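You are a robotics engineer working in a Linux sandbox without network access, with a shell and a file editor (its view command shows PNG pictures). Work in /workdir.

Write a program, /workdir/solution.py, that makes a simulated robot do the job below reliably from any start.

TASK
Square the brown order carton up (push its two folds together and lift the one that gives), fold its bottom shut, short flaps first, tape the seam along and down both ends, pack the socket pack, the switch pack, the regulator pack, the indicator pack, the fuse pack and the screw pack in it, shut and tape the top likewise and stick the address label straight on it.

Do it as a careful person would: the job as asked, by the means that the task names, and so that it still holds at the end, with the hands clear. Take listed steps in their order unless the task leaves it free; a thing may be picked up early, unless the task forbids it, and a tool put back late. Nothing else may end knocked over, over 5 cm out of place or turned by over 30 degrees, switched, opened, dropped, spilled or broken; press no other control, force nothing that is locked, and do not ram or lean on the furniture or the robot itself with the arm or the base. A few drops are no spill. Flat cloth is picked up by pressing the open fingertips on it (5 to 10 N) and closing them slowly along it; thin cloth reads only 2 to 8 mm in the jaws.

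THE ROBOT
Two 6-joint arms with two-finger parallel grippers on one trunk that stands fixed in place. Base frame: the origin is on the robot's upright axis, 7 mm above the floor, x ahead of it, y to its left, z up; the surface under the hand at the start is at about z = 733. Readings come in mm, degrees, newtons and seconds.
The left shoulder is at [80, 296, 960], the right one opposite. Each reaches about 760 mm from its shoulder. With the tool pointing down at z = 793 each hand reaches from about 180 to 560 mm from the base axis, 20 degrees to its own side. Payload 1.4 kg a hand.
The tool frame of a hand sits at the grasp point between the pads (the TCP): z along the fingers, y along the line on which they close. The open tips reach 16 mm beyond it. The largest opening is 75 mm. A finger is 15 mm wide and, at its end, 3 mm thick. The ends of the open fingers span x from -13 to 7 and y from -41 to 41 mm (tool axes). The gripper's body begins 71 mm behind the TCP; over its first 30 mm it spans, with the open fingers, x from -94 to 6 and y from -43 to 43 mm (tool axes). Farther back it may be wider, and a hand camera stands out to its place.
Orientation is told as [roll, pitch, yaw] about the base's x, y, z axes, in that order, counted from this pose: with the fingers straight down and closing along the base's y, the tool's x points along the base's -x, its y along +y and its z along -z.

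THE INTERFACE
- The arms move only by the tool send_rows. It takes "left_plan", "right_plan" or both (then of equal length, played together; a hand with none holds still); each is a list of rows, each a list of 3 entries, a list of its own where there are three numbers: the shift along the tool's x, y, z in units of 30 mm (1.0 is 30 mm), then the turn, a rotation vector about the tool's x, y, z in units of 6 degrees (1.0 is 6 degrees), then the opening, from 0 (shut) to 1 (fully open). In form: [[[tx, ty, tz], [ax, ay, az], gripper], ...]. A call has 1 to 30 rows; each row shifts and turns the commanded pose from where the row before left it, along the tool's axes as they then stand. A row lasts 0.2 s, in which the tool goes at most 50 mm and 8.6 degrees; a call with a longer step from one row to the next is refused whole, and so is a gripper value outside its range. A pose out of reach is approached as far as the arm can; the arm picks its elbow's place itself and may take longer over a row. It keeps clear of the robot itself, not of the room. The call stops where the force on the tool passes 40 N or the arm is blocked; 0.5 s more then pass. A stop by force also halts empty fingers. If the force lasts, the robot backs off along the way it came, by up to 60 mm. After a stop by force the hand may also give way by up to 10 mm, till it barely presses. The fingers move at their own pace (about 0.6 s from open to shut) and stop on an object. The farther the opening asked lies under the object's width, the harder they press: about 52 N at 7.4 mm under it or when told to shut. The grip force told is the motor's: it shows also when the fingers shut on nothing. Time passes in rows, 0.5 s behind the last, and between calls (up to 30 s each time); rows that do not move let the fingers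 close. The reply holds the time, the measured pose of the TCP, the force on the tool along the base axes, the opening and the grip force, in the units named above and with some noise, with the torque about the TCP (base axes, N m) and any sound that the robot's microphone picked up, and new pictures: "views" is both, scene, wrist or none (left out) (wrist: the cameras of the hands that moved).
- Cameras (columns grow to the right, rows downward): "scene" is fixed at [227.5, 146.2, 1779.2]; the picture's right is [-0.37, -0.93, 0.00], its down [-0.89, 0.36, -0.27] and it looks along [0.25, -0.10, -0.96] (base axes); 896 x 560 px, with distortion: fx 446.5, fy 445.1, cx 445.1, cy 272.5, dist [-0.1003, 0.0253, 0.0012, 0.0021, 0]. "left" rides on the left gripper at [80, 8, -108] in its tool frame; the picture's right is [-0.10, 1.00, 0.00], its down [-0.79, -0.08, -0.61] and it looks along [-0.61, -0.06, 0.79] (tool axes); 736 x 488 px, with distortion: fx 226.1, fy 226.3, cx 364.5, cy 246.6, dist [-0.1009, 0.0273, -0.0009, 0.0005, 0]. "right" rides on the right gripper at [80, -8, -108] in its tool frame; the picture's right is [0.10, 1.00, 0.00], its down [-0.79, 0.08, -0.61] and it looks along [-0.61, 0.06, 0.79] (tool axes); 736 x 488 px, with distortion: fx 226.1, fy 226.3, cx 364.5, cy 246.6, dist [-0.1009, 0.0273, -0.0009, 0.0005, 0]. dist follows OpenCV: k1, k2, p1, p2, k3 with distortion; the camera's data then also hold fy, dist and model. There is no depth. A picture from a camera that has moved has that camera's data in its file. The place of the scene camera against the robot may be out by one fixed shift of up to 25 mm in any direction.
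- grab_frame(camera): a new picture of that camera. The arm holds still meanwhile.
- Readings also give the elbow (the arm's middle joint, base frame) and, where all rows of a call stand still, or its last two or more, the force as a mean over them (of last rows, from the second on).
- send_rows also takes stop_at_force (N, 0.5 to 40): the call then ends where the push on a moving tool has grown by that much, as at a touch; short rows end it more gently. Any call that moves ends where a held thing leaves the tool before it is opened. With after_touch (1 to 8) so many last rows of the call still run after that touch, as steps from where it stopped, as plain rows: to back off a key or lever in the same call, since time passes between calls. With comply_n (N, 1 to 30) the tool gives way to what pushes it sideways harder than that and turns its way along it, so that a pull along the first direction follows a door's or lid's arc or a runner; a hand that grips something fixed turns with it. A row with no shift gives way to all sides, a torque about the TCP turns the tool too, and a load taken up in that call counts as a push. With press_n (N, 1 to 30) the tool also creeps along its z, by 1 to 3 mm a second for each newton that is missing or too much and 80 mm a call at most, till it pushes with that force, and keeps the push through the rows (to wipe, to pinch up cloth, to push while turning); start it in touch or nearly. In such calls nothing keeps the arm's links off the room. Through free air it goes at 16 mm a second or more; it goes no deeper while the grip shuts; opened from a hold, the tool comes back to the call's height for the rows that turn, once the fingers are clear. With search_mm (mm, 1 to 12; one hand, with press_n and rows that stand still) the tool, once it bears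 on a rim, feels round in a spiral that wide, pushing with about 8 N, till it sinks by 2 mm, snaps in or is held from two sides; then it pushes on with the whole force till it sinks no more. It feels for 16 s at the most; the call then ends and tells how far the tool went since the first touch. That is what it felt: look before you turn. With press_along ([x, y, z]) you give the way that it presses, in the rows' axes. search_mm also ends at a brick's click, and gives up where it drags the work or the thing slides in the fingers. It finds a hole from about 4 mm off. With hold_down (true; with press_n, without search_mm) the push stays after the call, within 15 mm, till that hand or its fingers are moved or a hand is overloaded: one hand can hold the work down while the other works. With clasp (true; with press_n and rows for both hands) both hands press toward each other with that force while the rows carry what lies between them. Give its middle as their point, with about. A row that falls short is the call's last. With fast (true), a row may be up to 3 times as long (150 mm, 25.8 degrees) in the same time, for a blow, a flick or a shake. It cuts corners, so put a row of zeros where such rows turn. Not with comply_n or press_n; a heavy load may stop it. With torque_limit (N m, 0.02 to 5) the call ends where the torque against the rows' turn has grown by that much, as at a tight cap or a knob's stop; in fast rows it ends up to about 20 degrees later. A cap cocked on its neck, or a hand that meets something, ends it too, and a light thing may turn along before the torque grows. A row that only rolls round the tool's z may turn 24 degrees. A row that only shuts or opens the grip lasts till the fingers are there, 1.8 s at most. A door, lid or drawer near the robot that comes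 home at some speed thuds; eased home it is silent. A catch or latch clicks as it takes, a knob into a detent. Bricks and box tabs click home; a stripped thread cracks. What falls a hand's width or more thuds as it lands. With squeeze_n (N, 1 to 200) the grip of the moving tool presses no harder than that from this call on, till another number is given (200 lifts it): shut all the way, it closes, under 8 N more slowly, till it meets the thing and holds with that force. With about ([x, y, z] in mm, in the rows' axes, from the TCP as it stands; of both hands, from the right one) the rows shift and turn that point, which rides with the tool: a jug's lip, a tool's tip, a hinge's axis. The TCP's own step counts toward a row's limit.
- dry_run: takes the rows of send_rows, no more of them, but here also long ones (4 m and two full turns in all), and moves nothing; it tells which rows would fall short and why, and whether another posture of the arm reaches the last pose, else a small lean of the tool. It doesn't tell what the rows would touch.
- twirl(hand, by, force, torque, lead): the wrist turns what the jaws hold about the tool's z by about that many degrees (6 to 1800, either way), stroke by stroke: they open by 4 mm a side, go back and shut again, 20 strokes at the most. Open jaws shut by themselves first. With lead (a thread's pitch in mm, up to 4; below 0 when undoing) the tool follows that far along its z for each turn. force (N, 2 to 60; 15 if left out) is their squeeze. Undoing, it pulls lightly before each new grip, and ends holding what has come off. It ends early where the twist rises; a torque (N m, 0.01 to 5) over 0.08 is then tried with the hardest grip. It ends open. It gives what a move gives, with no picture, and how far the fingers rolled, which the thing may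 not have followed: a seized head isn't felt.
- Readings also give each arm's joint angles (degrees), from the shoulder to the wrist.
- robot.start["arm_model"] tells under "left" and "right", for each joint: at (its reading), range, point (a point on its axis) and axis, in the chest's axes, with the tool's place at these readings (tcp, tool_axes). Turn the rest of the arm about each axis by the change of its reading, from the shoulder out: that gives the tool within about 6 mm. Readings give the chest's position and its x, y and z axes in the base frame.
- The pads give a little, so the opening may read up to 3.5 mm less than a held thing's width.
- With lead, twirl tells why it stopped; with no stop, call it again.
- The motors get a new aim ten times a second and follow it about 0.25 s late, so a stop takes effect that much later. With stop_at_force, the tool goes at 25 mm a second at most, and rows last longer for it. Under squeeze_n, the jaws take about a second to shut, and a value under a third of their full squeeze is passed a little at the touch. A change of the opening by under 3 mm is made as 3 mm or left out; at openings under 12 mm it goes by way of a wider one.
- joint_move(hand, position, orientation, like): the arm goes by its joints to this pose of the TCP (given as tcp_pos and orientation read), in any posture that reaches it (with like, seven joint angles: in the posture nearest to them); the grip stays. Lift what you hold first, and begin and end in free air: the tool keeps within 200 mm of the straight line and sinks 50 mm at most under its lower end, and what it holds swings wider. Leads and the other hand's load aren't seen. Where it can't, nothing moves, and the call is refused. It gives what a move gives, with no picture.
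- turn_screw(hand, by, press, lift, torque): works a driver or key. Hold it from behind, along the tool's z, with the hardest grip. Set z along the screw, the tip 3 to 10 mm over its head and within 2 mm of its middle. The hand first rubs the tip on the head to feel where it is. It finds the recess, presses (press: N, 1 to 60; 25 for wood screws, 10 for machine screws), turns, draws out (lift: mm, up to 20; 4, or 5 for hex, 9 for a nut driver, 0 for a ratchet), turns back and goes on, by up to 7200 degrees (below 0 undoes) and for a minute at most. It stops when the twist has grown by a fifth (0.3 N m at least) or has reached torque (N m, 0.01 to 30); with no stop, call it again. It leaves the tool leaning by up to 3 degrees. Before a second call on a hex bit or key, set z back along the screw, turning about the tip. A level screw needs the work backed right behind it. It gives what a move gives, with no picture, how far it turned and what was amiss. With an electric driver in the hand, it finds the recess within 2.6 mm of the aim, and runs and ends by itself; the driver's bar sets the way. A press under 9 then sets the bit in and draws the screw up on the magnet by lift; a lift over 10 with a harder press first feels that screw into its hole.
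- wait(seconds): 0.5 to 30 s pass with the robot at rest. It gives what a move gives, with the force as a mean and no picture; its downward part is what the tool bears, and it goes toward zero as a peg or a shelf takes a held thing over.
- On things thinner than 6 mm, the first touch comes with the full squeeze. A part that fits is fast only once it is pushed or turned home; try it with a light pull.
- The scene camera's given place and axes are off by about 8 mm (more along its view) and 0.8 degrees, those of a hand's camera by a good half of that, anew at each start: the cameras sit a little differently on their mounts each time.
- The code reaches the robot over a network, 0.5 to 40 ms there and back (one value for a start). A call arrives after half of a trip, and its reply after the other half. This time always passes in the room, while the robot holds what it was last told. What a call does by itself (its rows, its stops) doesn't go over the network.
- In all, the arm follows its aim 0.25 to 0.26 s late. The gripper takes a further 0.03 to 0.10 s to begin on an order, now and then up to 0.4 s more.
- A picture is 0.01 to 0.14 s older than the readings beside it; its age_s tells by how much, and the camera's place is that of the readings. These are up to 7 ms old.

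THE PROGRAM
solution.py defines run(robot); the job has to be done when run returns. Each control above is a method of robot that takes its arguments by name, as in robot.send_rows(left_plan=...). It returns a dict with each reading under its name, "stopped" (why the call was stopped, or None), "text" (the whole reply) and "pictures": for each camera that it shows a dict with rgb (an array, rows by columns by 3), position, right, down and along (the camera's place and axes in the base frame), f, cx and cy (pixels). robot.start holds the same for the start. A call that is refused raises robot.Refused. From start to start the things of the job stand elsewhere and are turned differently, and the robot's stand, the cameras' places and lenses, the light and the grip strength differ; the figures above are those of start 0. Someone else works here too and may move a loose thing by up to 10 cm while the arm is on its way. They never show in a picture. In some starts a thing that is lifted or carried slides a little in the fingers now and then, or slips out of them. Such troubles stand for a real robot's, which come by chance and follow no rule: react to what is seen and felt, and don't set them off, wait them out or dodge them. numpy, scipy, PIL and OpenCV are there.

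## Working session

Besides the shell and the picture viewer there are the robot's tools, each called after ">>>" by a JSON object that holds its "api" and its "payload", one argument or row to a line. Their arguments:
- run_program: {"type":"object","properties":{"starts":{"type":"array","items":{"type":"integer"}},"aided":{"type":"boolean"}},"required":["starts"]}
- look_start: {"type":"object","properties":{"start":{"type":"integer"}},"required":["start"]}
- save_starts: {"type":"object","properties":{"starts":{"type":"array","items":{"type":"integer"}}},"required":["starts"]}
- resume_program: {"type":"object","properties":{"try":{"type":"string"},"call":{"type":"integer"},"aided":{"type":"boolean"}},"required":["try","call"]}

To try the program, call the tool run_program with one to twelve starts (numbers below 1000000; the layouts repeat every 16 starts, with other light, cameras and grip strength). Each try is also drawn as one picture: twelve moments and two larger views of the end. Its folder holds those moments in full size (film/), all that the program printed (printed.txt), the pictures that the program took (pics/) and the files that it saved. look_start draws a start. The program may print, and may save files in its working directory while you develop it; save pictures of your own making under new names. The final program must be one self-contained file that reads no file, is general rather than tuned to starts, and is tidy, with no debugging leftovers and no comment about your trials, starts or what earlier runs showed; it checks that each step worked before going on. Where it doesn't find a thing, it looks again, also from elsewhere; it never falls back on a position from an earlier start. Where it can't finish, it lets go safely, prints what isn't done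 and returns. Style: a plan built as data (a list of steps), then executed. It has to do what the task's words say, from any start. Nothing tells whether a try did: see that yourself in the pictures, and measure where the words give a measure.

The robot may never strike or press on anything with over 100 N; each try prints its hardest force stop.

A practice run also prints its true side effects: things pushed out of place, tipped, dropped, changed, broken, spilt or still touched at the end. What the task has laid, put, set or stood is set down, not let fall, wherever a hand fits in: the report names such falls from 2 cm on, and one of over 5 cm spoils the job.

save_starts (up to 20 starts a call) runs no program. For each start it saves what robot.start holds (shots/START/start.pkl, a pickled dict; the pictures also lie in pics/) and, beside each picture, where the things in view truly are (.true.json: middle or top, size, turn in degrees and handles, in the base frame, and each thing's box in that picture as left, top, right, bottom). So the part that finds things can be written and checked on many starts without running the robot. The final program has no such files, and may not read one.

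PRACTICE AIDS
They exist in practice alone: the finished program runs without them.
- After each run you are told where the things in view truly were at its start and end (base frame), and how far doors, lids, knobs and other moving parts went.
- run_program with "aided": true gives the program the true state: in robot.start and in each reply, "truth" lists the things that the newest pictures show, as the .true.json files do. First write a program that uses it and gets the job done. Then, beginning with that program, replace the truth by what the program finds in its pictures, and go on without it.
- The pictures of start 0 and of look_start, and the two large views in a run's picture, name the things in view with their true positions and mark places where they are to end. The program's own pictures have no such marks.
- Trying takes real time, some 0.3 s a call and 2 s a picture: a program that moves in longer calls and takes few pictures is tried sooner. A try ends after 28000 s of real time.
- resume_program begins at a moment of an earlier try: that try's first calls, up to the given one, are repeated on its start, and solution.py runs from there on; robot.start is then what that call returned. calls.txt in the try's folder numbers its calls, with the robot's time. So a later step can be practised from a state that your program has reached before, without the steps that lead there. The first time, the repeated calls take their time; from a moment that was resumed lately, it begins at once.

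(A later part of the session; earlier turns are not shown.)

```bash
cd /workdir; cat src/g_carton.py src/h_plan.py
```

```text
# ---------------------------------------------------------------- squaring the carton up

FLAT_MIDDLE = vec(0, -75, 0)


def is_flat(world):
    return world.stance == LYING and world.carton.x[3] < 25


def flat_path(job):
    """The places through which the flat carton slides to where it is squared up, clear of the board."""
    world = job.world
    origin, axes = world.carton.pose()
    start, end = origin + axes @ FLAT_MIDDLE, job.station + 70 * EY + FLAT_MIDDLE
    foot, facing = world.board.pose()
    path = []
    for t in np.linspace(0, 1, 9):
        yaw = wrap(world.carton.x[2]) * (1 - t)
        x = vec(*(start + t * (end - start) - rot(EZ, yaw) @ FLAT_MIDDLE)[:2], yaw, 2)
        x[:2] -= facing[:2, 0] * max(0, ((world.carton.corners(x) - foot) @ facing[:, 0]).max() + 25) * (0 < t < 1)
        path.append(x)
    return path


def work_zone(job):
    """Shapes that cover all that the carton and the hands sweep over, low on the table."""
    zone = [job.station + block(*bounds) for bounds in ((-140, 140, -205, 200), (-85, 90, 0, 305), (-25, 95, -290, 350))]
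    zone.append(tape_place(job) * (1, 1, 0) + prism(disc(0, 0, 150), 0, 1))
    return zone + [job.world.carton.corners(x) for x in (flat_path(job) if is_flat(job.world) else [None])]


def slide_flat(job):
    """Slides the flat carton to the station under two fingertips."""
    world, carton = job.world, job.world.carton
    for _ in range(5):
        job.find(carton)
        path = flat_path(job)
        if norm((path[0] - path[-1])[:2]) < 15 and abs(path[0][2]) < 6:
            return
        if any(in_the_way(job, thing) for thing in (world.gun, *world.packs)):
            park_gun(job)
            gather_packs(job, True)
            continue
        path = [x for x in path if abs(x[2] - path[0][2]) < 80]
        spots = sorted((vec(0, 35, 9), vec(0, -185, 9)), key=lambda spot: -spot[1] * cs(path[len(path) // 2][2])[0])

        def stroke(hand, skew, pitch, turn):
            spot = spots[HANDS.index(hand)] + SIDE[hand] * skew * EX
            points = [origin + axes @ spot for origin, axes in map(world.pose, path)]
            ways = [Way(point, aim(bearing(point - shoulder(hand)) - SIDE[hand] * turn, pitch), PAD, 0,
                        1.4 * unit(point - last) - 4 * EZ) for last, point in zip(points[:1] + points, points)]
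            first, last = (way.but(force=NOTHING) for way in (ways[0], ways[-1]))
            return [first.but(45 * EZ), first, *ways, last, last.but(45 * EZ)]

        strokes = job.easiest_pair(stroke, (0, 40, -40, 80, -80), [*itertools.product((62, 52, 44, 38), (15, 0))], enough=12)
        job.travel(**{hand: ways[0] for hand, ways in strokes.items()})
        job.move(12, **strokes)
        carton.x = path[-1]
    raise Trouble("the flat carton does not slide")


def square_up(job):
    """Pushes the two folds together, lifts the right one, and bends the creases past square."""
    carton = job.world.carton
    if is_flat(job.world):
        slide_flat(job)
    pose = carton.pose()
    back = vec(0, 13, 15)

    def left(u, z, push=0):
        return Way(vec(0, u, z), rot(EX, -36) @ tool(vec(.1, 0, -1), -EX), TIP, 0,
                   -push * EY - (z < 3) * (1 + .1 * push) * EZ).on(*pose)

    def right(u, z, push=0, against=115, lean=20, out=.1):
        return Way(vec(0, u, z), rot(EX, lean) @ tool(vec(out, 0, -1), -EX), back, 20,
                   push * unit(vec(0, against - u, 4 - z))).on(*pose)

    def span():
        return norm(job.left.point() - job.right.point())

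    if is_flat(job.world):
        job.travel(left=left(127, 60), right=right(-274, 60))
        job.move(15, left=left(123, 2), right=right(-271, 7))
        job.move(5, left=left(119, 2, 5), right=right(-262, 7, 5))
        job.move(8, right=right(-250, 70, 5))
        flat = span()
        for push in range(9, 28, 3):
            job.move(5, left=left(118, 2, push), right=right(-250, 70, push))
            print('   push', push, round(flat, 1), round(span(), 1), angles())  #DEV
            if span() < 335:
                raise Trouble("a finger slid off the carton's fold")
            if span() < flat - 5:
                break
        else:
            raise Trouble("the carton does not open")
        carton.x[3] = 25
    elif carton.x[3] < 65:
        c, s = cs(carton.x[3])
        job.travel(left=left(135, 60), right=right(-130 - 150 * c, 150 * s + 50, lean=25))
        job.move(10, left=left(121, 2), right=right(-120 - 150 * c, 150 * s + 2, lean=25))
    shift = 0
    if carton.x[3] < 65:
        for opening, shift, z in ((35, 5, 2), (55, 5, 2), (65, -5, 14), (80, -35, 14), (95, -65, 14)):
            c, s = cs(opening)
            if opening > carton.x[3]:
                job.move(8, left=left(115 + shift - (z - 2) * c / s, z, 2 / s),
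                         right=right(shift - 110 - 150 * c, 150 * s + 2, 2 / s, shift + 110, 2.5 + opening / 2, .2))
        job.move(right=job.right.goal.but(force=-4 * EZ), left=job.left.goal.but(force=NOTHING))
        job.move(15, left=[left(shift + 141, 18), left(shift + 176, 94), left(shift + 256, 144)])
    else:
        c, s = cs(carton.x[3])
        top = right(-103 - 150 * c, 150 * s + 7, lean=50, out=.2)
        job.travel(right=top.but(40 * EZ))
        job.move(10, right=[top, top.but(force=-4 * EZ)])
    for opening, push in ((105, 4), (115, 3), (125, 3), (137, 3), (125, 1.5), (110, 1), (95, 0)):
        c, s = cs(opening)
        job.move(8, right=right(shift - 110 - 150 * c, 150 * s + 6, lean=50, out=.2).but(force=-push * EZ))
        if opening > 135:
            job.wait(6)
    job.move(right=job.right.goal.but(50 * EZ))
    job.world.stand(LYING, carton.x[:3] + .7 * shift * pose[1][:, 1])
    job.find(carton)
    if abs(carton.x[3] - 90) > 12:
        raise Trouble("the carton does not stand square")


# ---------------------------------------------------------------- turning and shifting the carton

# For each stance: where the fingertips clasp an end wall, how far the carton reaches from the robot,
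# and the height of the point that will be its middle after the turn.
CLASPS = {LYING: (vec(12, 0, 108), 128.5, WIDE), UPTURNED: (vec(0, 0, 128), WIDE, 100), TIPPED: (vec(22, 0, 108), 85, WIDE)}


def roll_over(job, stance):
    """Clasps the end walls with four fingertips and gives the carton a quarter turn away from the robot.
    The fingers stay nearly level all the way: steeper ones slide on the card."""
    world, carton = job.world, job.world.carton
    if world.stance > stance:
        return
    spot, far, middle = CLASPS[stance]
    start, end = carton.x[:3].copy(), job.station + (spot[2] - middle - spot[0]) * EX

    def clasp(turn, up=0, push=0, gap=0):
        (c, s), way = cs(turn), rot(EY, 29 + turn) @ EX
        point, slant = vec(spot[0], 0, spot[2] * c + (far - spot[0]) * s + up), min(.45, -.23 / way[2])
        return {hand: Way(point + side * (LONG + gap) * EY,
                          rot(EZ, side * gap / 6) @ tool(way * slant - side * math.sqrt(1 - slant ** 2) * EY, way),
                          TIP - 4 * EX, 56, -side * push * EY).on(*world.pose(start + (end - start) * turn / 90))
                for hand, side in SIDE.items()}

    def follow(speed, *clasps):
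        job.move(speed, 4, **{hand: [ways[hand] for ways in clasps] for hand in HANDS})

    job.travel(**clasp(0, gap=28))
    follow(8, clasp(0, gap=-2), clasp(0, push=7))
    print('   span', round(norm(job.left.point() - job.right.point())), angles())  #DEV
    if abs(norm(job.left.point() - job.right.point()) - 2 * LONG) > 15:
        raise Trouble("the hands missed the carton's end walls")
    follow(10, *(clasp(turn, 18, 7) for turn in range(0, 91, 15)))
    print('   turned', *[a.point() - a.goal.point for a in job.arm.values()], walls())  #DEV
    world.stand(stance + 1, job.station)
    follow(5, clasp(90, push=7), clasp(90))
    follow(10, clasp(90, gap=20), clasp(90, 15, gap=35))
    job.find(carton)


def tape_place(job):
    """Turned so that the right hand can follow the seam, and so far out that its wrist passes the mast."""
    return vec(max(job.station[0], 430 + 5 * job.right.trim[3]), .4 * job.station[1] - 15, 57)


def packing_place(job):
    return vec(job.station[0] - 15, 75, 0)


# Where the carton can be pinched, and its turn at which the hands change from the end walls to the long ones.
END_WALLS = [(EY, LONG, across * EX) for across in (-25, 0, 25)]
LONG_WALLS = [(EX, WIDE, along * EY) for along in (45, 20, 70)]
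CHANGE_OVER = 37


def place_carton(job, goal, near=12, straight=5):
    """Slides and turns the standing carton, pinched between a fingertip of each hand."""
    world, carton = job.world, job.world.carton
    grip, lag = 4 + .7 * len(set(world.packs) - set(world.things)), NOTHING
    for slips in range(6):
        start, end = carton.x[:3].copy(), goal.copy()
        if norm((goal - start)[:2]) < near + 2 * slips and abs(goal[2] - start[2]) < straight + slips:
            return
        if (start[2] - CHANGE_OVER) * (goal[2] - CHANGE_OVER) < 0 and abs(start[2] - CHANGE_OVER) > 6:
            end = vec(*max(start, goal, key=lambda x: x[2])[:2], CHANGE_OVER + 4 * np.sign(goal[2] - start[2]))
        pinches = END_WALLS + LONG_WALLS if start[2] + end[2] < 2 * CHANGE_OVER else LONG_WALLS + END_WALLS
        end += lag * (lag * (end - start) > 0)

        def pinch(hand, walls, pitch, slant, twist):
            out, half, spot = walls

            def way(t, off, push=0):
                origin, axes = world.pose(start + (end - start) * t)
                normal = SIDE[hand] * axes @ out
                point = origin + axes @ spot + (half + 3 + off) * normal + (rim(world) - 18) * EZ
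                turn = np.clip(wrap(bearing(point - shoulder(hand)) - bearing(-normal)), -slant, slant)
                return Way(point, aim(bearing(-normal) + turn, pitch, twist), TIP, 0, -push * normal)

            return [way(0, 30), way(0, 0), *(way(t, 0, grip) for t in np.linspace(0, 1, 5)), way(1, 0), way(1, 30)]

        options = [*itertools.product((13,), (20, 32, 44, 56), (0, 90, -90)),
                   *itertools.product((28, 20), (25, 38, 50), (0,)), (13, 64, 0), (20, 60, 0)]
        ways = job.easiest_pair(pinch, pinches, options, carton, enough=9)
        job.travel(**{hand: ways[hand][0] for hand in HANDS})
        job.move(8, 4, **ways)
        carton.x[:3] = end
        job.find(carton)
        lag = np.clip(end - carton.x[:3], -10, 10)
    raise Trouble("the carton does not go to its place")


def bring_carton(job, place):
    place_carton(job, place(job))


# ---------------------------------------------------------------- folding the flaps

def rim(world):
    return UPRIGHT_RIM if world.stance == UPRIGHT else UPTURNED_RIM


def fold_flaps(job, short):
    """Bends two facing flaps in together, so that their pushes cancel, and holds them until the creases have set."""
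    carton = job.world.carton
    first, out, half, height = (4, EY, LONG, rim(job.world)) if short else (6, EX, WIDE, rim(job.world) + BOARD)
    last, most = (149, 7) if short else (88, 14)

    def way(hand, fold, push=0, off=0):
        (c, s), outward = cs(fold), SIDE[hand] * out
        normal, (level, down) = outward * c + EZ * s, cs(30 + .27 * fold)
        R = (tool(.15 * EX - outward * level - EZ * down, outward) if short
             else aim({"left": -85, "right": 65}[hand] - carton.x[2], 13))
        point = outward * (half - BOARD / 2) + height * EZ + 58 * (EZ * c - outward * s) + (5 + off) * normal
        return Way(point, R, TIP, 0, -push * normal).on(*carton.pose())

    def reached(hand):
        origin, axes = carton.pose()
        tip = (job.arm[hand].point() - origin) @ axes
        return bearing((tip[2] - height, half - BOARD / 2 - SIDE[hand] * tip @ out)) + 5

    def bend(hands, fold):
        push = np.full(len(hands), 3.0 if short else 5.0)
        job.move(10, **{hand: way(hand, fold) for hand in hands})
        fold = min(last, fold + 10)
        for _ in range(55):
            job.move(6, **{hand: way(hand, fold, force) for hand, force in zip(hands, push)})
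            lag = fold - vec(*map(reached, hands))
            trace('fold', fold, *push, *lag, *[v for h in hands for t in [(job.arm[h].point() - carton.pose()[0]) @ carton.pose()[1]] for v in (math.hypot(t[2] - height, half - SIDE[h] * t @ out), t @ cross(EZ, out))])  #DEV
            if abs(lag).max() > 35:
                raise Trouble("a finger slid off its flap")
            lag += (lag.mean() - lag) * max(0, cs(fold)[0]) ** 2
            if fold >= last - 9 * short and ((lag < 7) & (fold == last) | (push == most)).all():
                break
            push = np.clip(push + .15 * lag, 1, most)
            fold = min(last, fold + 12 * (lag.mean() < (7 if push.max() < 9 else 4) or fold > 125))
        if min(map(reached, hands)) < last - (40 if short else 12):
            raise Trouble("a flap does not give")
        if not short:
            job.move(5, **{hand: way(hand, 90, 12) for hand in hands})
        print('   held', push, vec(*map(reached, hands)), angles())  #DEV

    place_carton(job, job.station if short else tape_place(job), 20, 6)
    start = dict(zip(HANDS, np.clip(folds(job, first), 0, last / 2) if job.world.loose else carton.x[first:]))
    job.travel(**{hand: way(hand, start[hand], off=28) for hand in HANDS})
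    job.world.loose = first, first + 1
    if abs(start["left"] - start["right"]) < 25:
        bend(HANDS, min(start.values()))
    else:
        for hand in sorted(HANDS, key=start.get, reverse=True):
            bend([hand], start[hand])
    job.wait(30)
    job.move(10, **{hand: [way(hand, last - 25, 1), *(way(hand, fold) for fold in range(last - 45, 35, -20)),
                           way(hand, 40, off=30)] for hand in HANDS})
    carton.x[first:first + 2] = 90 if short else 55
    if folds(job, first).min() < (62 if short else 35):
        raise Trouble("a flap sprang back")
    settle(job)


def folds(job, first):
    """Looks how far a pair of flaps is folded."""
    job.world.loose = first, first + 1
    job.find(job.world.carton)
    return job.world.carton.x[first:first + 2].copy()


def settle(job):
    """From now on the flaps count as standing where they were last seen."""
    job.world.loose = ()
    job.world.carton.x[4:] = np.minimum(job.world.carton.x[4:], 90)


# ---------------------------------------------------------------- taping

ROLLER = vec(233, -33, 30)


def tape_seam(job):
    """Holds the long flaps shut with the left hand and rolls tape up one end, along the seam and down the other."""
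    world, carton, gun = job.world, job.world.carton, job.world.gun
    top = rim(world) + 2 * BOARD

    def roller(along, up, lean, push=NOTHING, across=0):
        c, s = cs(lean)
        seat, axes = gun.seat(), np.array([(0, -s, -c), (0, -c, s), (-1, 0, 0)]).T
        return Way(vec(across, along, top + up), axes @ seat.R, (ROLLER - seat.p) @ seat.R, 0, push).on(*carton.pose())

    def roll(stops, push):
        """Gives the number of times that tape was heard to come off the roll."""
        origin, axes = carton.pose()
        across = 0
        for along, up, lean in stops:
            off = (job.right.point() - origin) @ axes - (0, along, top + up)
            across = np.clip(across - .5 * off[0], -10, 10)
            give = abs(unit(push)) * np.clip(off, -9, 9)
            stuck = norm(off - give) > 19
            job.move(5, 2, right=roller(along + give[1], up + give[2], lean, push / (1 + stuck), across))
            trace('roll', along, up, *((job.right.point() - origin) @ axes - (0, along, top + up)))  #DEV
            if abs((job.right.point() - origin) @ axes - (0, along, top + up)).max() > 30:
                raise Trouble("the roller left the seam")
        heard, job.heard = job.heard, ""
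        return heard.count("rip")

    def astride(up, grip, push):
        return Way(vec(0, 20, top + 2 + up), aim(-90, 37), PAD, grip, -push * EZ).on(*carton.pose())

    def aside(along, azimuth, pitch, twist):
        way = Way(vec(60, along, top + 2), aim(azimuth - carton.x[2], pitch, twist), TIP, 0).on(*carton.pose())
        return [way.but(25 * EZ), way, way.but(force=-12 * EZ)]

    place_carton(job, tape_place(job), 24, 8)
    park_gun(job)
    take_gun(job, TAPING[0])
    before = carton.x.copy()
    gauge_seat(job, gun, job.approach(carton, left=job.gaze("left", carton.pose()[0] + top * EZ), right=roller(-165, 0, 8)))
    if abs(carton.x - before).max() < 5:
        carton.x = before
    job.travel(left=astride(85, 75, 0))
    job.move(8, left=[astride(35, 75, 0), astride(22, 60, 4), astride(10, 52, 8), astride(0, 49, 14)])
    print('   shut', job.left.point() - job.left.goal.point, angles())  #DEV
    if abs(job.left.point()[2] - job.left.goal.point[2]) > 10:
        raise Trouble("the long flaps do not shut")

    job.heard, wall = "", LONG + 13
    job.move(10, right=roller(-140, -52, 10))
    job.move(5, 2, right=roller(-wall, -52, 10, EY))
    rips = EX * roll([(-wall, up, 12.5 + up / 20) for up in range(-52, -9, 7)], 4.5 * EY)
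    job.move(5, 2, right=[roller(-wall, -10, 12), roller(-129, 8, 12), roller(-118, 19, 12), roller(-102, 18, 12),
                          roller(-102, 13, 12, -EZ)])
    rips += EY * roll([(along, 13, 17 + along / 20) for along in range(-102, -20, 6)], -5 * EZ)
    job.move(10, left=[astride(0, 49, 0), astride(25, 0, 0).but(20 * carton.pose()[1][:, 1])])
    hold = job.easiest("left", aside, [(20, -80, 35, -90), (50, -90, 35, -90), (70, -95, 35, -90)])
    job.move(12, left=hold)
    rips += EY * roll([(along, 13, 22 + .27 * along) for along in range(-21, 106, 6)], -5 * EZ)
    job.move(5, 2, right=[roller(107, 13, 50), roller(122, 19, 53), roller(139, 8, 56), roller(138, -17, 56),
                          roller(wall, -17, 56, -EY)])
    rips += EZ * roll([(wall, up, 56) for up in range(-18, -55, -6)], -4.5 * EY)
    job.move(5, 2, right=[roller(wall, -54, 48, -2 * EY), roller(wall + 1, -54, 40, -2 * EY), roller(wall + 5, -54, 34),
                          roller(150, -45, 40), roller(150, 45, 40)])
    job.taped, cut = job.taped + rips, "snap" in job.heard
    print('   tape %d %d %d' % tuple(rips), cut)  #DEV
    job.move(12, left=[hold[1], hold[0].but(30 * EZ)])
    carton.x[6:] = 90
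    job.go_home("left")
    put(job, gun, gun.source)
    if folds(job, 6).min() < 75 or not cut:
        raise Trouble("the tape does not hold the flaps")
    if min(job.taped - (2, 11, 2)) < 0:
        raise Trouble("the tape has not stuck all the way")
    job.taped = NOTHING
    settle(job)


# ---------------------------------------------------------------- the label

LABEL_SPOT = vec(28, 0, UPRIGHT_RIM + 2 * BOARD)


def label_place(job):
    """The first place to the left at which the carton leaves the tape gun's own place free."""
    gun, carton = job.world.gun, job.world.carton
    gap = gaps([gun.corners(job.gun_home)])
    places = [vec(job.station[0], y, 0, *carton.x[3:]) for y in range(0, 161, 20)]
    return max(places, key=lambda x: min(45, gap(carton.corners(x)).min()))[:3]


def label_pose(views, origin, axes):
    """Where the label's middle lies in a plane and how it is turned there, if it is there."""
    spots = patch(60, 85)
    chart = np.mean([(lookup(view.rgb, view.project(origin + spots @ axes.T)) / view.grey).min(-1) for view in views], 0)
    dark, light = np.percentile(chart, (40, 92))
    white = cv2.morphologyEx(np.uint8(chart > .45 * dark + .55 * light), cv2.MORPH_CLOSE, np.ones((9, 9)))
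    patches = cv2.findContours(white, cv2.RETR_EXTERNAL, cv2.CHAIN_APPROX_SIMPLE)[0]
    for middle, size, turn in map(cv2.minAreaRect, patches):
        if min(size) > 30: print('   label at', vec(*middle) + spots[0, 0, :2], '%.1f' % wrap(turn, 90), vec(*size), '%.1f %.1f' % (dark, light))  #DEV
        if light > 1.3 * dark and 60 < min(size) < 92 and 85 < max(size) < 140:
            return spots[0, 0] + vec(*middle, wrap(turn, 90))
    return None


def peel_label(job):
    feeder = job.world.feeder

    def peel(pitch):
        return [Way(vec(along - 57, 0, 75.5 + up), aim(0, pitch, 90), TIP, grip).on(*feeder.pose())
                for along, up, grip in ((-45, 45, 75), (-25, 0, 10 + pitch), (15, 2, 10 + pitch), (15, 6, 0), (13, 15, 0),
                                        (9, 25, 0), (0, 35, 0), (-15, 50, 0), (-25, 70, 0), (-25, 150, 0))]

    options = [(20,), (28,), (36,), (44,)]
    job.approach(feeder, right=job.easiest("right", peel, options)[0])
    ways = job.easiest("right", peel, options)
    job.move(8, right=ways[:3])
    if not attempt(job, "pinch the label", lambda job: job.jaws("right", 0)) or job.right.width > 4:
        job.move(3, right=ways[2].but(-7 * ways[2].R[:, 2], grip=job.right.width + 4))
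        job.jaws("right", 0)
    job.move(5, right=ways[3:])
    job.right.load, job.right.cargo = (.02, TIP), vec((0, 0, 45, 40), (0, 0, 85, 40))


def dab(job, along, push):
    """Ways that bring a left fingertip down on the label, so far from its middle."""
    way = Way(LABEL_SPOT + (0, along, 1), aim(-50, 50), PAD, 0).on(*job.world.carton.pose())
    return [way.but(15 * EZ), way, way.but(force=-push * EZ), way, way.but(15 * EZ)]


def lay_label(job):
    """Peels the label off, sees how it hangs in the jaws, lays it straight on the carton and pins it there."""
    carton, seat = job.world.carton, NOTHING

    def held(back, up, grip=0):
        axes = rot(EZ, -seat[2])
        point = LABEL_SPOT - axes @ vec(seat[0], 38 + back, -up)
        return Way(point, axes @ aim(90, 30, 90), TIP, grip).on(*carton.pose())

    if not job.right.load[0]:
        peel_label(job)
    job.approach(carton, left=Way(LABEL_SPOT + (0, 170, 210), aim(-33, 45, 45), CAMERA, 0).on(*carton.pose()),
                 right=held(0, 130))
    job.move(8, right=held(0, 85))
    slope = carton.pose()[1] @ rot(EX, -33)
    seat = label_pose(job.views("left"), job.right.point(TIP) + 40 * slope[:, 1], slope)
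    if seat is None:
        job.right.unload()
        raise Trouble("the label is not in the jaws")
    job.move(8, right=[held(0, 85), held(0, 8)])
    job.right.cargo = job.right.cargo[:0]
    job.travel(left=dab(job, 32, 0)[0].but(25 * EZ))
    job.move(6, left=dab(job, 32, 5) + dab(job, 7, 8)[:3])
    job.jaws("right", 11)
    job.right.unload()
    job.move(4, right=held(60, 8, 11))
    job.move(right=held(90, 50, 11))
    job.move(8, left=dab(job, 7, 0)[3:])


def rub_label(job):
    carton = job.world.carton
    ways = [way for along in (-12, -30, -47, 12, 30, 47) for way in dab(job, along, 5)]
    job.travel(left=ways[0])
    job.move(8, left=ways + [ways[-1].but(35 * EZ)])
    views = job.behold(carton)
    job.find(carton, views)
    origin, axes = carton.pose()
    pose = label_pose(views, origin + axes @ LABEL_SPOT, axes)
    if pose is None or abs(pose[2]) > 6:
        raise Trouble("the label does not lie straight on the carton")


# ---------------------------------------------------------------- the plan

def station(job):
    return job.station


def closing(end):
    return [(f"set the carton for the {end} flaps", bring_carton, station),
            (f"fold the short {end} flaps", fold_flaps, True),
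            (f"turn the carton for the {end} seam", bring_carton, tape_place),
            (f"fold the long {end} flaps", fold_flaps, False),
            (f"tape the {end} seam", tape_seam)]


def make_plan():
    return [("survey the table", survey),
            ("move the tape gun aside", park_gun),
            ("move the packs aside", gather_packs, True),
            ("slide the flat carton to the middle", slide_flat),
            ("bring the packs within reach", gather_packs, False),
            ("square the carton up", square_up),
            ("stand the carton bottom up", roll_over, LYING),
            *closing("bottom"),
            ("set the carton straight", bring_carton, station),
            ("tip the carton on its side", roll_over, UPTURNED),
            ("stand the carton on its bottom", roll_over, TIPPED),
            *((f"pack the {name}", stow, name) for name in PACKS),
            *closing("top"),
            ("set the carton for the label", bring_carton, label_place),
            ("put the tape gun back", return_gun),
            ("lay the address label on", lay_label),
            ("press the label down", rub_label),
            ("take the hands away", Job.go_home, *HANDS)]


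def retreat(job, arm):
    """A pose a little above the hand's present one and, where it can be, back along its fingers."""
    if arm.goal.p[2] > job.world.level + 320:
        return arm.goal
    back = NOTHING if arm.load[0] else 35 * arm.goal.R[:, 2]
    ways = [arm.goal.but(shift) for shift in (25 * EZ - back, 35 * EZ, 35 * EZ + 20 * EX, NOTHING)]
    return max(ways, key=lambda way: min(2, arm.slack(way)))


def let_go(job):
    """After some trouble: eases off, backs away, sets down what is held and looks at everything anew."""
    world = job.world
    held = {thing.holder.hand: thing for thing in world.things if thing.holder}
    for hand, thing in list(held.items()):
        if job.arm[hand].width < thing.grasp.grip - 8:
            part_with(held.pop(hand))
    for arm in job.arm.values():
        arm.rest()
    job.move(**{hand: arm.goal.but(grip=arm.width + 15 if hand not in held and arm.width > arm.grip + 5 else None)
                for hand, arm in job.arm.items()})
    job.move(15, **{hand: retreat(job, arm) for hand, arm in job.arm.items()})
    job.anchor()
    for thing in held.values():
        put(job, thing, thing.source)
    views = job.behold(world.carton) + job.overview()
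    for thing in world.things:
        world.find(thing, views)


def attempt(job, title, *actions):
    try:
        for action in actions:
            action(job)
    except Trouble as trouble:
        print(f"{title}: {trouble}")
        return False
    return True


def carry_out(job, step):
    title, action, *arguments = step

    def act(job):
        action(job, *arguments)

    return attempt(job, title, act) or any(attempt(job, title, let_go, act) for _ in range(TRIES - 1))


TRIES = 6


def run(robot):
    job, plan = Job(robot), make_plan()
    for i, step in enumerate(plan):
        if not carry_out(job, step):
            attempt(job, "let go", let_go)
            print("Not done:", "; ".join(title for title, *_ in plan[i:]))
            return
```

```bash
cd /workdir; cat src/e_job.py src/b_arm.py
```

```text
# ---------------------------------------------------------------- getting about and looking

HOME = (-10, 0, 90, 60, 90, 0)
VIAS = [HOME, (-30, 10, 90, 10, 60, 0), (15, -10, 80, 50, 90, 0)]
# Postures that show the table from many sides, so that the arms' own errors come out.
SURVEY = [(12, 14, 147, -34, 43, 58), (52, -16, 136, 17, 110, 49), (4, 30, 101, -8, 24, 91), (4, 36, 91, 79, 55, 77),
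          (-23, 27, 110, 73, 64, 33), (21, 30, 83, 39, 51, 13), (-19, 40, 78, 67, 26, -78), (-34, -12, 142, -5, 22, -67),
          (-23, 9, 137, -21, 48, -63), (23, 30, 87, 55, 52, -107), (44, -15, 137, 49, 116, -108)]
OVERVIEW = [(20, -8, 112, 60, 128, -96), (40, 9, 70, 79, 119, -101), (1, 14, 50, 78, 118, -79)]


class Job(Rig):
    """The robot together with what it knows of the room."""

    def __init__(self, robot):
        super().__init__(robot)
        self.world = World(self.arm)
        self.station, self.gun_home, self.taped = None, None, NOTHING

    def other(self, hand):
        return self.right if hand == "left" else self.left

    def scene(self, *without):
        return Scene([BODY, self.world.tabletop(0, 900, -1700, 50, -60, 0), *self.world.solids(*without)])

    def ease(self, hand, ways, scene, skip=TIP_BALLS):
        """How well some poses suit the arm: the least of its room and of twice its joints' slack."""
        arm = self.arm[hand]
        ease = 2 * min(map(arm.slack, ways))
        return ease - 100 if ease < 0 else min(ease, *(scene.room(arm.balls(way)[skip:ARM_BALLS]) for way in ways))

    def easiest(self, hand, make, options, *without, enough=16):
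        """Of the options for a function that makes ways, the first that suits well, or else the best."""
        scene = self.scene(*without)
        ease, ways = first_good(((self.ease(hand, ways, scene), ways) for ways in itertools.starmap(make, options)), enough)
        if ease < 8 or VERBOSE: print('  !ease', hand, round(ease))  #DEV
        return ways

    def easiest_pair(self, make, shared, options, *without, enough=16):
        """The same for both hands, which also have to agree on one of the shared options."""
        scene = self.scene(*without)

        def pair(choice):
            eases, ways = zip(*(first_good(((self.ease(hand, ways, scene), ways) for option in options
                                            for ways in [make(hand, choice, *option)]), enough) for hand in HANDS))
            return min(eases), dict(zip(HANDS, ways))

        ease, ways = first_good(map(pair, shared), enough)
        if ease < 8 or VERBOSE: print('  !ease', round(ease), [(w[0].point, round(-57 * math.asin(w[0].R[2, 2]))) for w in ways.values()])  #DEV
        return ways

    def route(self, hand, goal, others):
        """The shortest chain of joint moves that keeps clear of the room and of the other arm's balls."""
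        arm, scene = self.arm[hand], self.scene()
        ends = [arm.goal.but(force=NOTHING), goal]
        vias = [end.but(up * EZ - back * end.R[:, 2]) for end in ends for up, back in ((35, 0), (70, 0), (150, 0), (40, 80))]
        vias += [arm.posture(arm.joints(end) - (0, lift, 0, 0, 0, 0)) for end in ends for lift in (9, 20, 45)]
        nodes = ends + [via.but(grip=goal.grip) for via in vias + list(map(arm.posture, VIAS)) if arm.slack(via) > 1]
        joints = list(map(arm.joints, nodes))

        def rooms(way):
            grip = goal.grip if norm(way.p - arm.goal.p) > 70 else None
            spheres = arm.balls(way.but(grip=grip))
            return vec(*scene.rooms(spheres), apart(spheres, others) - 15, arm.leeway(arm.joints(way), grip) + 8)

        tight = [(end.p, np.minimum(rooms(end), 16) - 4) for end in ends]

        def needed(way):
            return np.minimum(22, np.min([had + .12 * norm(way.p - p) for p, had in tight], 0))

        @lru_cache(None)
        def spare(i, j):
            ways = map(arm.posture, np.linspace(joints[i], joints[j], 3 + int(length(i, j) / 3)))
            return min((rooms(way) - needed(way)).min() for way in ways)

        def length(i, j):
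            return norm((joints[i] - joints[j]) * (1, 1, 1, .6, .5, .4))

        chains = [(0, *between, 1) for count in range(3) for between in itertools.permutations(range(2, len(nodes)), count)]
        chains.sort(key=lambda stops: sum(map(length, stops, stops[1:])) + 5 * len(stops))
        best = first_good(((min(map(spare, stops, stops[1:])), stops) for stops in chains), 0)
        if best[0] < 0 or tight[1][1].min() < 1: print('  !route', hand, round(best[0]), best[1], [round(t[1].min()) + 4 for t in tight], goal.point)  #DEV
        if best[0] < -25:
            raise Trouble(f"the {hand} hand has no free way")
        return [nodes[i] for i in best[1][1:]]

    def travel(self, **goals):
        """Through free air; both hands go at once where they cannot meet."""
        where = {hand: arm.balls(arm.goal) for hand, arm in self.arm.items()}
        paths = {}
        for hand in sorted(goals, key=lambda hand: -apart(self.arm[hand].balls(goals[hand]), where[self.other(hand).hand])):
            arm = self.arm[hand]
            pace = (28, 4.5) if arm.load[0] > 2 else (38, 6.8)
            paths[hand] = arm.swing(self.route(hand, goals[hand], where[self.other(hand).hand]), *pace)
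            where[hand] = arm.balls(goals[hand])
        if len(paths) == 2 and all(apart(*(self.arm[hand].balls(path[min(i, len(path) - 1)]) for hand, path in paths.items())) > 40
                                   for i in range(max(map(len, paths.values())))):
            self.play(paths)
        else:
            for hand, path in paths.items():
                self.play({hand: path})
        for hand in goals:
            if norm(self.arm[hand].point() - self.arm[hand].goal.point) > 18:
                raise Trouble(f"the {hand} hand is held up")

    def go_home(self, *hands):
        self.travel(**{hand: self.arm[hand].posture(HOME) for hand in hands})

    def shoot(self, *hands):
        pictures = self.pictures(hands)
        return [View(pictures[hand], self.arm[hand], self.other(hand)) for hand in hands]

    def views(self, *hands):
        return self.world.balance(self.shoot(*hands))

    def gaze(self, hand, target):
        """A pose from which the hand's camera looks down on the target."""
        line = (target - shoulder(hand)) * (1, 1, 0)
        radius = np.clip(norm(line) - 310, 150, 280)
        eye = shoulder(hand) * (1, 1, 0) + unit(line) * radius + (self.world.level + 390) * EZ
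        return Way(eye, aim(bearing(line), min(76, bearing((norm(line) - radius, eye[2] - target[2])) + 16)), CAMERA, 75)

    def behold(self, thing):
        """Views of a thing from both empty hands."""
        hands = [hand for hand, arm in self.arm.items() if not arm.load[0]]
        self.travel(**{hand: self.gaze(hand, thing.corners().mean(0)) for hand in hands})
        return self.views(*hands)

    def overview(self):
        views, hands = [], [hand for hand, arm in self.arm.items() if not arm.load[0]]
        for q in OVERVIEW:
            self.travel(**{hand: self.arm[hand].posture(q, 75) for hand in hands})
            views += self.views(*hands)
        return views

    def find(self, thing, views=None):
        """Finds a thing in these views, or from over it, or else from all round."""
        if not any(self.world.find(thing, look()) for look in
                   [lambda: views] * bool(views) + [partial(self.behold, thing), self.overview]):
            raise Trouble(f"the {thing.name} is nowhere to be seen")

    def approach(self, thing, **goals):
        """Goes to poses beside a thing and makes sure that the thing is still there; gives the views from there."""
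        before = thing.x.copy()
        self.travel(**goals)
        views = self.views(*goals)
        if self.world.find(thing, views, False):
            return views
        self.find(thing)
        if abs(thing.x - before)[:3].max() > 15:
            raise Trouble(f"the {thing.name} lies elsewhere now")
        self.travel(**goals)
        return self.views(*goals)


def survey(job):
    views = []
    job.swing(**{hand: arm.posture(HOME, 75) for hand, arm in job.arm.items()})
    for q in SURVEY + OVERVIEW:
        job.swing(**{hand: arm.posture(q) for hand, arm in job.arm.items()})
        views += job.shoot(*HANDS)
    job.world.survey(views)
    job.station = choose_station(job.world)
    for arm in job.arm.values():
        arm.rest()


def choose_station(world):
    """Where the carton is worked on: between the arms, well on the table and clear of the feeder."""
    edge = world.corner[:2] @ cs(world.corner[2]) / cs(world.corner[2])[0]
    x = np.clip(edge + 110, 425, 460)
    return vec(x, max(10, *(y + 305 - max(0, far - x - 100) for far, y, _ in world.feeder.corners())), 0)


# ---------------------------------------------------------------- soft-arm control

STIFFNESS = np.radians([80, 80, 80, 10, 10, 10])    # N m a degree
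FRICTION = vec(.28, .62, .56, .5, .45, .4)          # degrees of lag that move a joint
FLEX = vec(.04, .04, .04, .1, .1, .1)               # share of the lag that no encoder sees
# Joint offsets, sag of joints 2 to 5, shift and tilt of the arm's foot, shift and turn of its camera.
TRIM = np.concatenate([np.zeros(6), (.04, .05, .6, .9), np.zeros(11)])
TRIM_SPREAD = vec(1, 1, 1, 5, 2, 4, .1, .1, .3, .3, 4, 4, 4, 1, 1, 5, 5, 5, .4, .4, .4)
# Balls (x, y, z, radius in the tool's axes) that fill a finger, and the gripper's body with its camera.
FINGER = np.array([(0, 1, 11, 4), (-8, 4, -10, 9), (-8, 14, -50, 14), (-42, 14, -45, 14), (-78, 14, -62, 14)])
PALM = np.array([(x, y, -84, 19) for x in (-12, -44, -76) for y in (-25, 25)]
                + [(-44, 0, -125, 30), (82, 0, -112, 16), (52, 0, -118, 14)])
TIP_BALLS, WRIST_BALL = 4, 2 * len(FINGER) + len(PALM)
ARM_BALLS = WRIST_BALL + 11


class Trouble(Exception):
    """A step did not do what it was meant to."""


def balls(hand, q, width=0):
    """Balls that fill the fingers, the gripper's body, the wrist, the forearm and the upper arm."""
    p, R, (_, root, elbow, cuff, wrist, _), axes = chain(hand, q)
    finger = FINGER + (0, width / 2, 0, 0)
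    local = np.vstack([np.hstack([finger, finger * (1, -1, 1, 1)]).reshape(-1, 4), PALM])
    arm = [(*wrist, 31), (*(wrist + 62 * SIDE[hand] * axes[4]), 34), (*cuff, 42)]
    arm += [(*(cuff + (elbow - cuff) * t), 38) for t in (.25, .5, .75)]
    arm += [(*(elbow + (root - elbow) * t), 55) for t in (0, .2, .4, .6, .8)]
    return np.vstack([np.column_stack([p + local[:, :3] @ R.T, local[:, 3]]), arm])


def apart(a, b):
    """The least gap between two sets of balls."""
    return (np.linalg.norm(a[:, None, :3] - b[:, :3], axis=-1) - a[:, 3:] - b[:, 3]).min()


class Scene:
    """Convex solids that the arms have to keep clear of."""

    def __init__(self, solids):
        normals, offsets = zip(*map(faces, solids))
        self.normals, self.offsets = np.vstack(normals), np.concatenate(offsets)
        self.firsts = np.cumsum([0, *map(len, offsets)])[:-1]

    def rooms(self, spheres):
        """The gap between the balls and each solid."""
        beyond = np.maximum.reduceat(spheres[:, :3] @ self.normals.T - self.offsets, self.firsts, 1)
        return (beyond - spheres[:, 3:]).min(0)

    def room(self, spheres):
        return self.rooms(spheres).min()


# The trunk; and the trunk, the mast and the shoulders with the margin that the robot keeps from them.
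BODY = block(-100, 145, -425, 425, 600, 890)
GUARD = Scene([BODY, block(-100, 167, -435, 435, 600, 862), prism(disc(-38, 0, 35, 8), 600, 1800),
               *(prism(disc(*shoulder(hand)[:2], 70, 8), 600, 1025) for hand in HANDS)])


class Way:
    """A goal for a hand: its point `at` lies on `point` and pushes there with `force`."""

    def __init__(self, point, R, at=NOTHING, grip=None, force=NOTHING):
        self.point, self.R, self.at, self.grip, self.force = point, R, at, grip, force
        self.p = point - R @ at

    def but(self, shift=NOTHING, **changes):
        return Way(**{**dict(point=self.point + shift, R=self.R, at=self.at, grip=self.grip, force=self.force),
                      **changes})

    def on(self, origin, axes):
        """The same goal, taken as given in a thing's own axes, for that thing at this pose."""
        return Way(origin + axes @ self.point, axes @ self.R, self.at, self.grip, axes @ self.force)

    def toward(self, other, t):
        start = self.p + self.R @ other.at
        return Way(start + (other.point - start) * t, from_rotvec(rotvec(other.R @ self.R.T) * t) @ self.R,
                   other.at, other.grip, self.force + (other.force - self.force) * t)


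def listed(route):
    return route if isinstance(route, list) else [route]


class Arm:
    """Turns readings into true places, and true goals and pushes into commands."""

    def __init__(self, hand, reply):
        self.hand, self.trim, self.lead = hand, TRIM.copy(), np.zeros(6)
        self.unload()
        self.read(reply, True)
        self.grip = min(75, self.width)

    def unload(self):
        """The load is a weight and its place in the tool's axes; the cargo is the balls that fill what is held."""
        self.load, self.cargo = (0, NOTHING), np.zeros((0, 4))

    def read(self, reply, halted=False):
        self.reading = {"position": reply[self.hand + "_tcp_pos"], "orientation": reply[self.hand + "_orientation"],
                        "like": reply[self.hand + "_joint angles"]}
        self.told = vec(*self.reading["position"]), from_rpy(self.reading["orientation"])
        self.width = reply[self.hand + "_grip_width"]
        if halted:
            self.sent = self.told
        q = ik(self.hand, *self.told)
        self.lag = ik(self.hand, *self.sent) - q
        self.q = q - FLEX * self.lag
        if halted:
            self.rest()

    def rest(self):
        self.goal, self.q_goal = self.posture(self.q), self.q

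    def made_up(self, q, p, R, sense):
        """The robot makes up for a wrist offset by a shift of the tool, as far as a small change of the joints can."""
        change = ik(self.hand, p + sense * 3.6 * self.trim[3] * EX, R) - q
        return q + change / max(1, abs(change).max() / 7.8)

    def place(self, q):
        trim, foot = self.trim, shoulder(self.hand)
        q = q + trim[:6] + vec(0, *trim[6:10], 0) * gravity(self.hand, q)
        p, R = fk(self.hand, self.made_up(q, *fk(self.hand, q), 1))
        lean = from_rotvec(vec(*trim[13:15], 0))
        return foot + trim[10:13] + lean @ (p - foot), lean @ R

    def joints(self, way):
        trim, foot = self.trim, shoulder(self.hand)
        lean = from_rotvec(vec(*trim[13:15], 0))
        pose = foot + lean.T @ (way.p - foot - trim[10:13]), lean.T @ way.R
        q = self.made_up(ik(self.hand, *pose), *pose, -1) - trim[:6]
        return q - vec(0, *trim[6:10], 0) * gravity(self.hand, q)

    def posture(self, q, grip=None):
        return Way(*self.place(np.array(q, float)), grip=grip)

    def point(self, at=None):
        p, R = self.place(self.q)
        return p + R @ (self.goal.at if at is None else at)

    def balls(self, way):
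        own = balls(self.hand, ik(self.hand, way.p, way.R), self.width if way.grip is None else way.grip)
        return np.vstack([own, np.column_stack([way.p + self.cargo[:, :3] @ way.R.T, self.cargo[:, 3]])])

    def leeway(self, q, grip):
        """How far the hand stays from where the robot would stop it for its own body's sake."""
        return GUARD.room(balls(self.hand, q, self.width if grip is None else grip)[:WRIST_BALL + 3])

    def slack(self, way):
        """How far the joints stay from their limits, and the hand from the body."""
        q = self.joints(way)
        q = np.array([q + self.strain(q, way), q, q + self.trim[:6]])
        return min(((q - Q_LOW) * (1, 1, .5, 1, 1, 1)).min(), (Q_MAX - q).min(), self.leeway(q[0], way.grip))

    def strain(self, q, way):
        """How far the command has to lie beyond the goal to give its push and carry the load."""
        weight, middle = self.load
        torque = joint_torques(self.hand, q, way.force, way.at) + joint_torques(self.hand, q, EZ * weight, middle)
        return torque / STIFFNESS * (1 + FLEX)

    def aims(self, ways):
        aims = [ik(self.hand, *self.sent)]
        worst = (0,)  #DEV
        for way in ways:
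            q = self.joints(way)
            self.lead = np.clip(self.lead + 3 * (q - self.q_goal), -FRICTION, FRICTION)
            self.q_goal, self.goal = q, way
            wanted = q + self.strain(q, way) + self.lead
            aims.append(np.clip(wanted, Q_LOW, Q_MAX))
            worst = max(worst, (abs(aims[-1] - wanted).max(), tuple(wanted.round()), tuple(way.point.round())))  #DEV
        if worst[0] > .5: print('  !limit', self.hand, *map(np.array, worst[1:]))  #DEV
        return aims

    def stride(self, qa, qb):
        """The length of a step, as a share of the longest row."""
        (p, R), (r, S) = fk(self.hand, qa), fk(self.hand, qb)
        return max(norm(p - r) / 46, angle(R, S) / 8)

    def row(self, q, grip):
        (p0, R0), (p, R) = self.sent, fk(self.hand, q)
        self.sent = p, R
        self.grip = self.grip if grip is None else grip
        return [(R0.T @ (p - p0) / 30).tolist(), (rotvec(R0.T @ R) / 6).tolist(), float(np.clip(self.grip / 75, 0, 1))]

    def steps(self, a, b, speed, turn):
        strain = self.strain(self.joints(b), b) - self.strain(self.joints(a), a)
        far = max(norm(b.p - a.p), norm(b.point - a.p - a.R @ b.at))
        pushing = abs(strain / vec(1, 1, 1, 3, 3, 3)).max()
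        return max(1, math.ceil(max(far / speed, angle(a.R, b.R) / turn) + pushing))

    def swing(self, route, speed, turn):
        path = []
        for a, b in zip([self.goal] + route, route):
            qa, qb = self.joints(a), self.joints(b)
            ways = [self.posture(q) for q in np.linspace(qa, qb, 13)]
            pace = max(max(norm(u.p - v.p) / speed, angle(u.R, v.R) / turn) for u, v in zip(ways, ways[1:]))
            path += [self.posture(q, b.grip) for q in np.linspace(qa, qb, math.ceil(12 * pace) + 1)[1:-1]] + [b]
        return [way.but(grip=None) if i < 2 and (way.grip or 0) > self.grip else way
                for i, way in enumerate(path[:-1])] + path[-1:]


class Rig:
    """Both arms together. Speeds are in millimetres and degrees a row."""

    def __init__(self, robot):
        self.robot, self.heard = robot, ""
        self.arm = {hand: Arm(hand, robot.start) for hand in HANDS}
        self.left, self.right = self.arm.values()

    def play(self, paths, **options):
        count = max(map(len, paths.values()))
        paths = {hand: (path + path[-1:] * count)[:count] for hand, path in paths.items()}
        aims = {hand: self.arm[hand].aims(path) for hand, path in paths.items()}
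        beats = []
        for i in range(count):
            stride = max(self.arm[hand].stride(q[i], q[i + 1]) for hand, q in aims.items())
            parts = 1 if stride < 1 else math.ceil(1.3 * stride)
            beats += [(i, (k + 1) / parts) for k in range(parts)]
        for first in range(0, len(beats), 30):
            reply = self.call("send_rows", **options, **{
                hand + "_plan": [self.arm[hand].row(q[i] + (q[i + 1] - q[i]) * t, paths[hand][i].grip)
                                 for i, t in beats[first:first + 30]] for hand, q in aims.items()})
        return reply

    def call(self, control, **arguments):
        try:
            reply = getattr(self.robot, control)(**arguments)
        except self.robot.Refused as refusal:
            for arm in self.arm.values():
                arm.sent = arm.told
            raise Trouble(f"the robot refused a move: {refusal}") from None
        self.heard += "".join(line for line in reply["text"].splitlines() if line.startswith("heard"))
        stopped = reply["stopped"] or ("out of reach" in reply["text"] and "a pose was out of reach")
        for arm in self.arm.values():
            arm.read(reply, bool(stopped))
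        if stopped:
            raise Trouble(stopped)
        return reply

    def move(self, speed=30, turn=6, **routes):
        """Straight legs through each hand's ways; the hands keep in step."""
        routes = {hand: [self.arm[hand].goal] + listed(route) for hand, route in routes.items()}
        paths = {hand: [] for hand in routes}
        for i in range(1, max(map(len, routes.values()))):
            legs = {hand: (route + route[-1:] * i)[i - 1:i + 1] for hand, route in routes.items()}
            count = max(self.arm[hand].steps(a, b, speed, turn) for hand, (a, b) in legs.items())
            for hand, (a, b) in legs.items():
                paths[hand] += [a.toward(b, (k + 1) / count) for k in range(count)]
        self.play(paths)

    def swing(self, speed=38, turn=6.8, **routes):
        """By the joints, for long ways through free air."""
        self.play({hand: self.arm[hand].swing(listed(route), speed, turn) for hand, route in routes.items()})

    def jaws(self, hand, grip, rows=4, **options):
        self.play({hand: [self.arm[hand].goal.but(grip=grip)] * rows}, **options)

    def pictures(self, hands):
        return self.play({hand: [self.arm[hand].goal] for hand in hands}, views="wrist")["pictures"]

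    def wait(self, seconds):
        self.call("wait", seconds=seconds)

    def anchor(self):
        """Rows are steps from the last command; this makes that command known again after a stop."""
        for hand, arm in self.arm.items():
            arm.sent = arm.told
            self.call("joint_move", hand=hand, **arm.reading)
```

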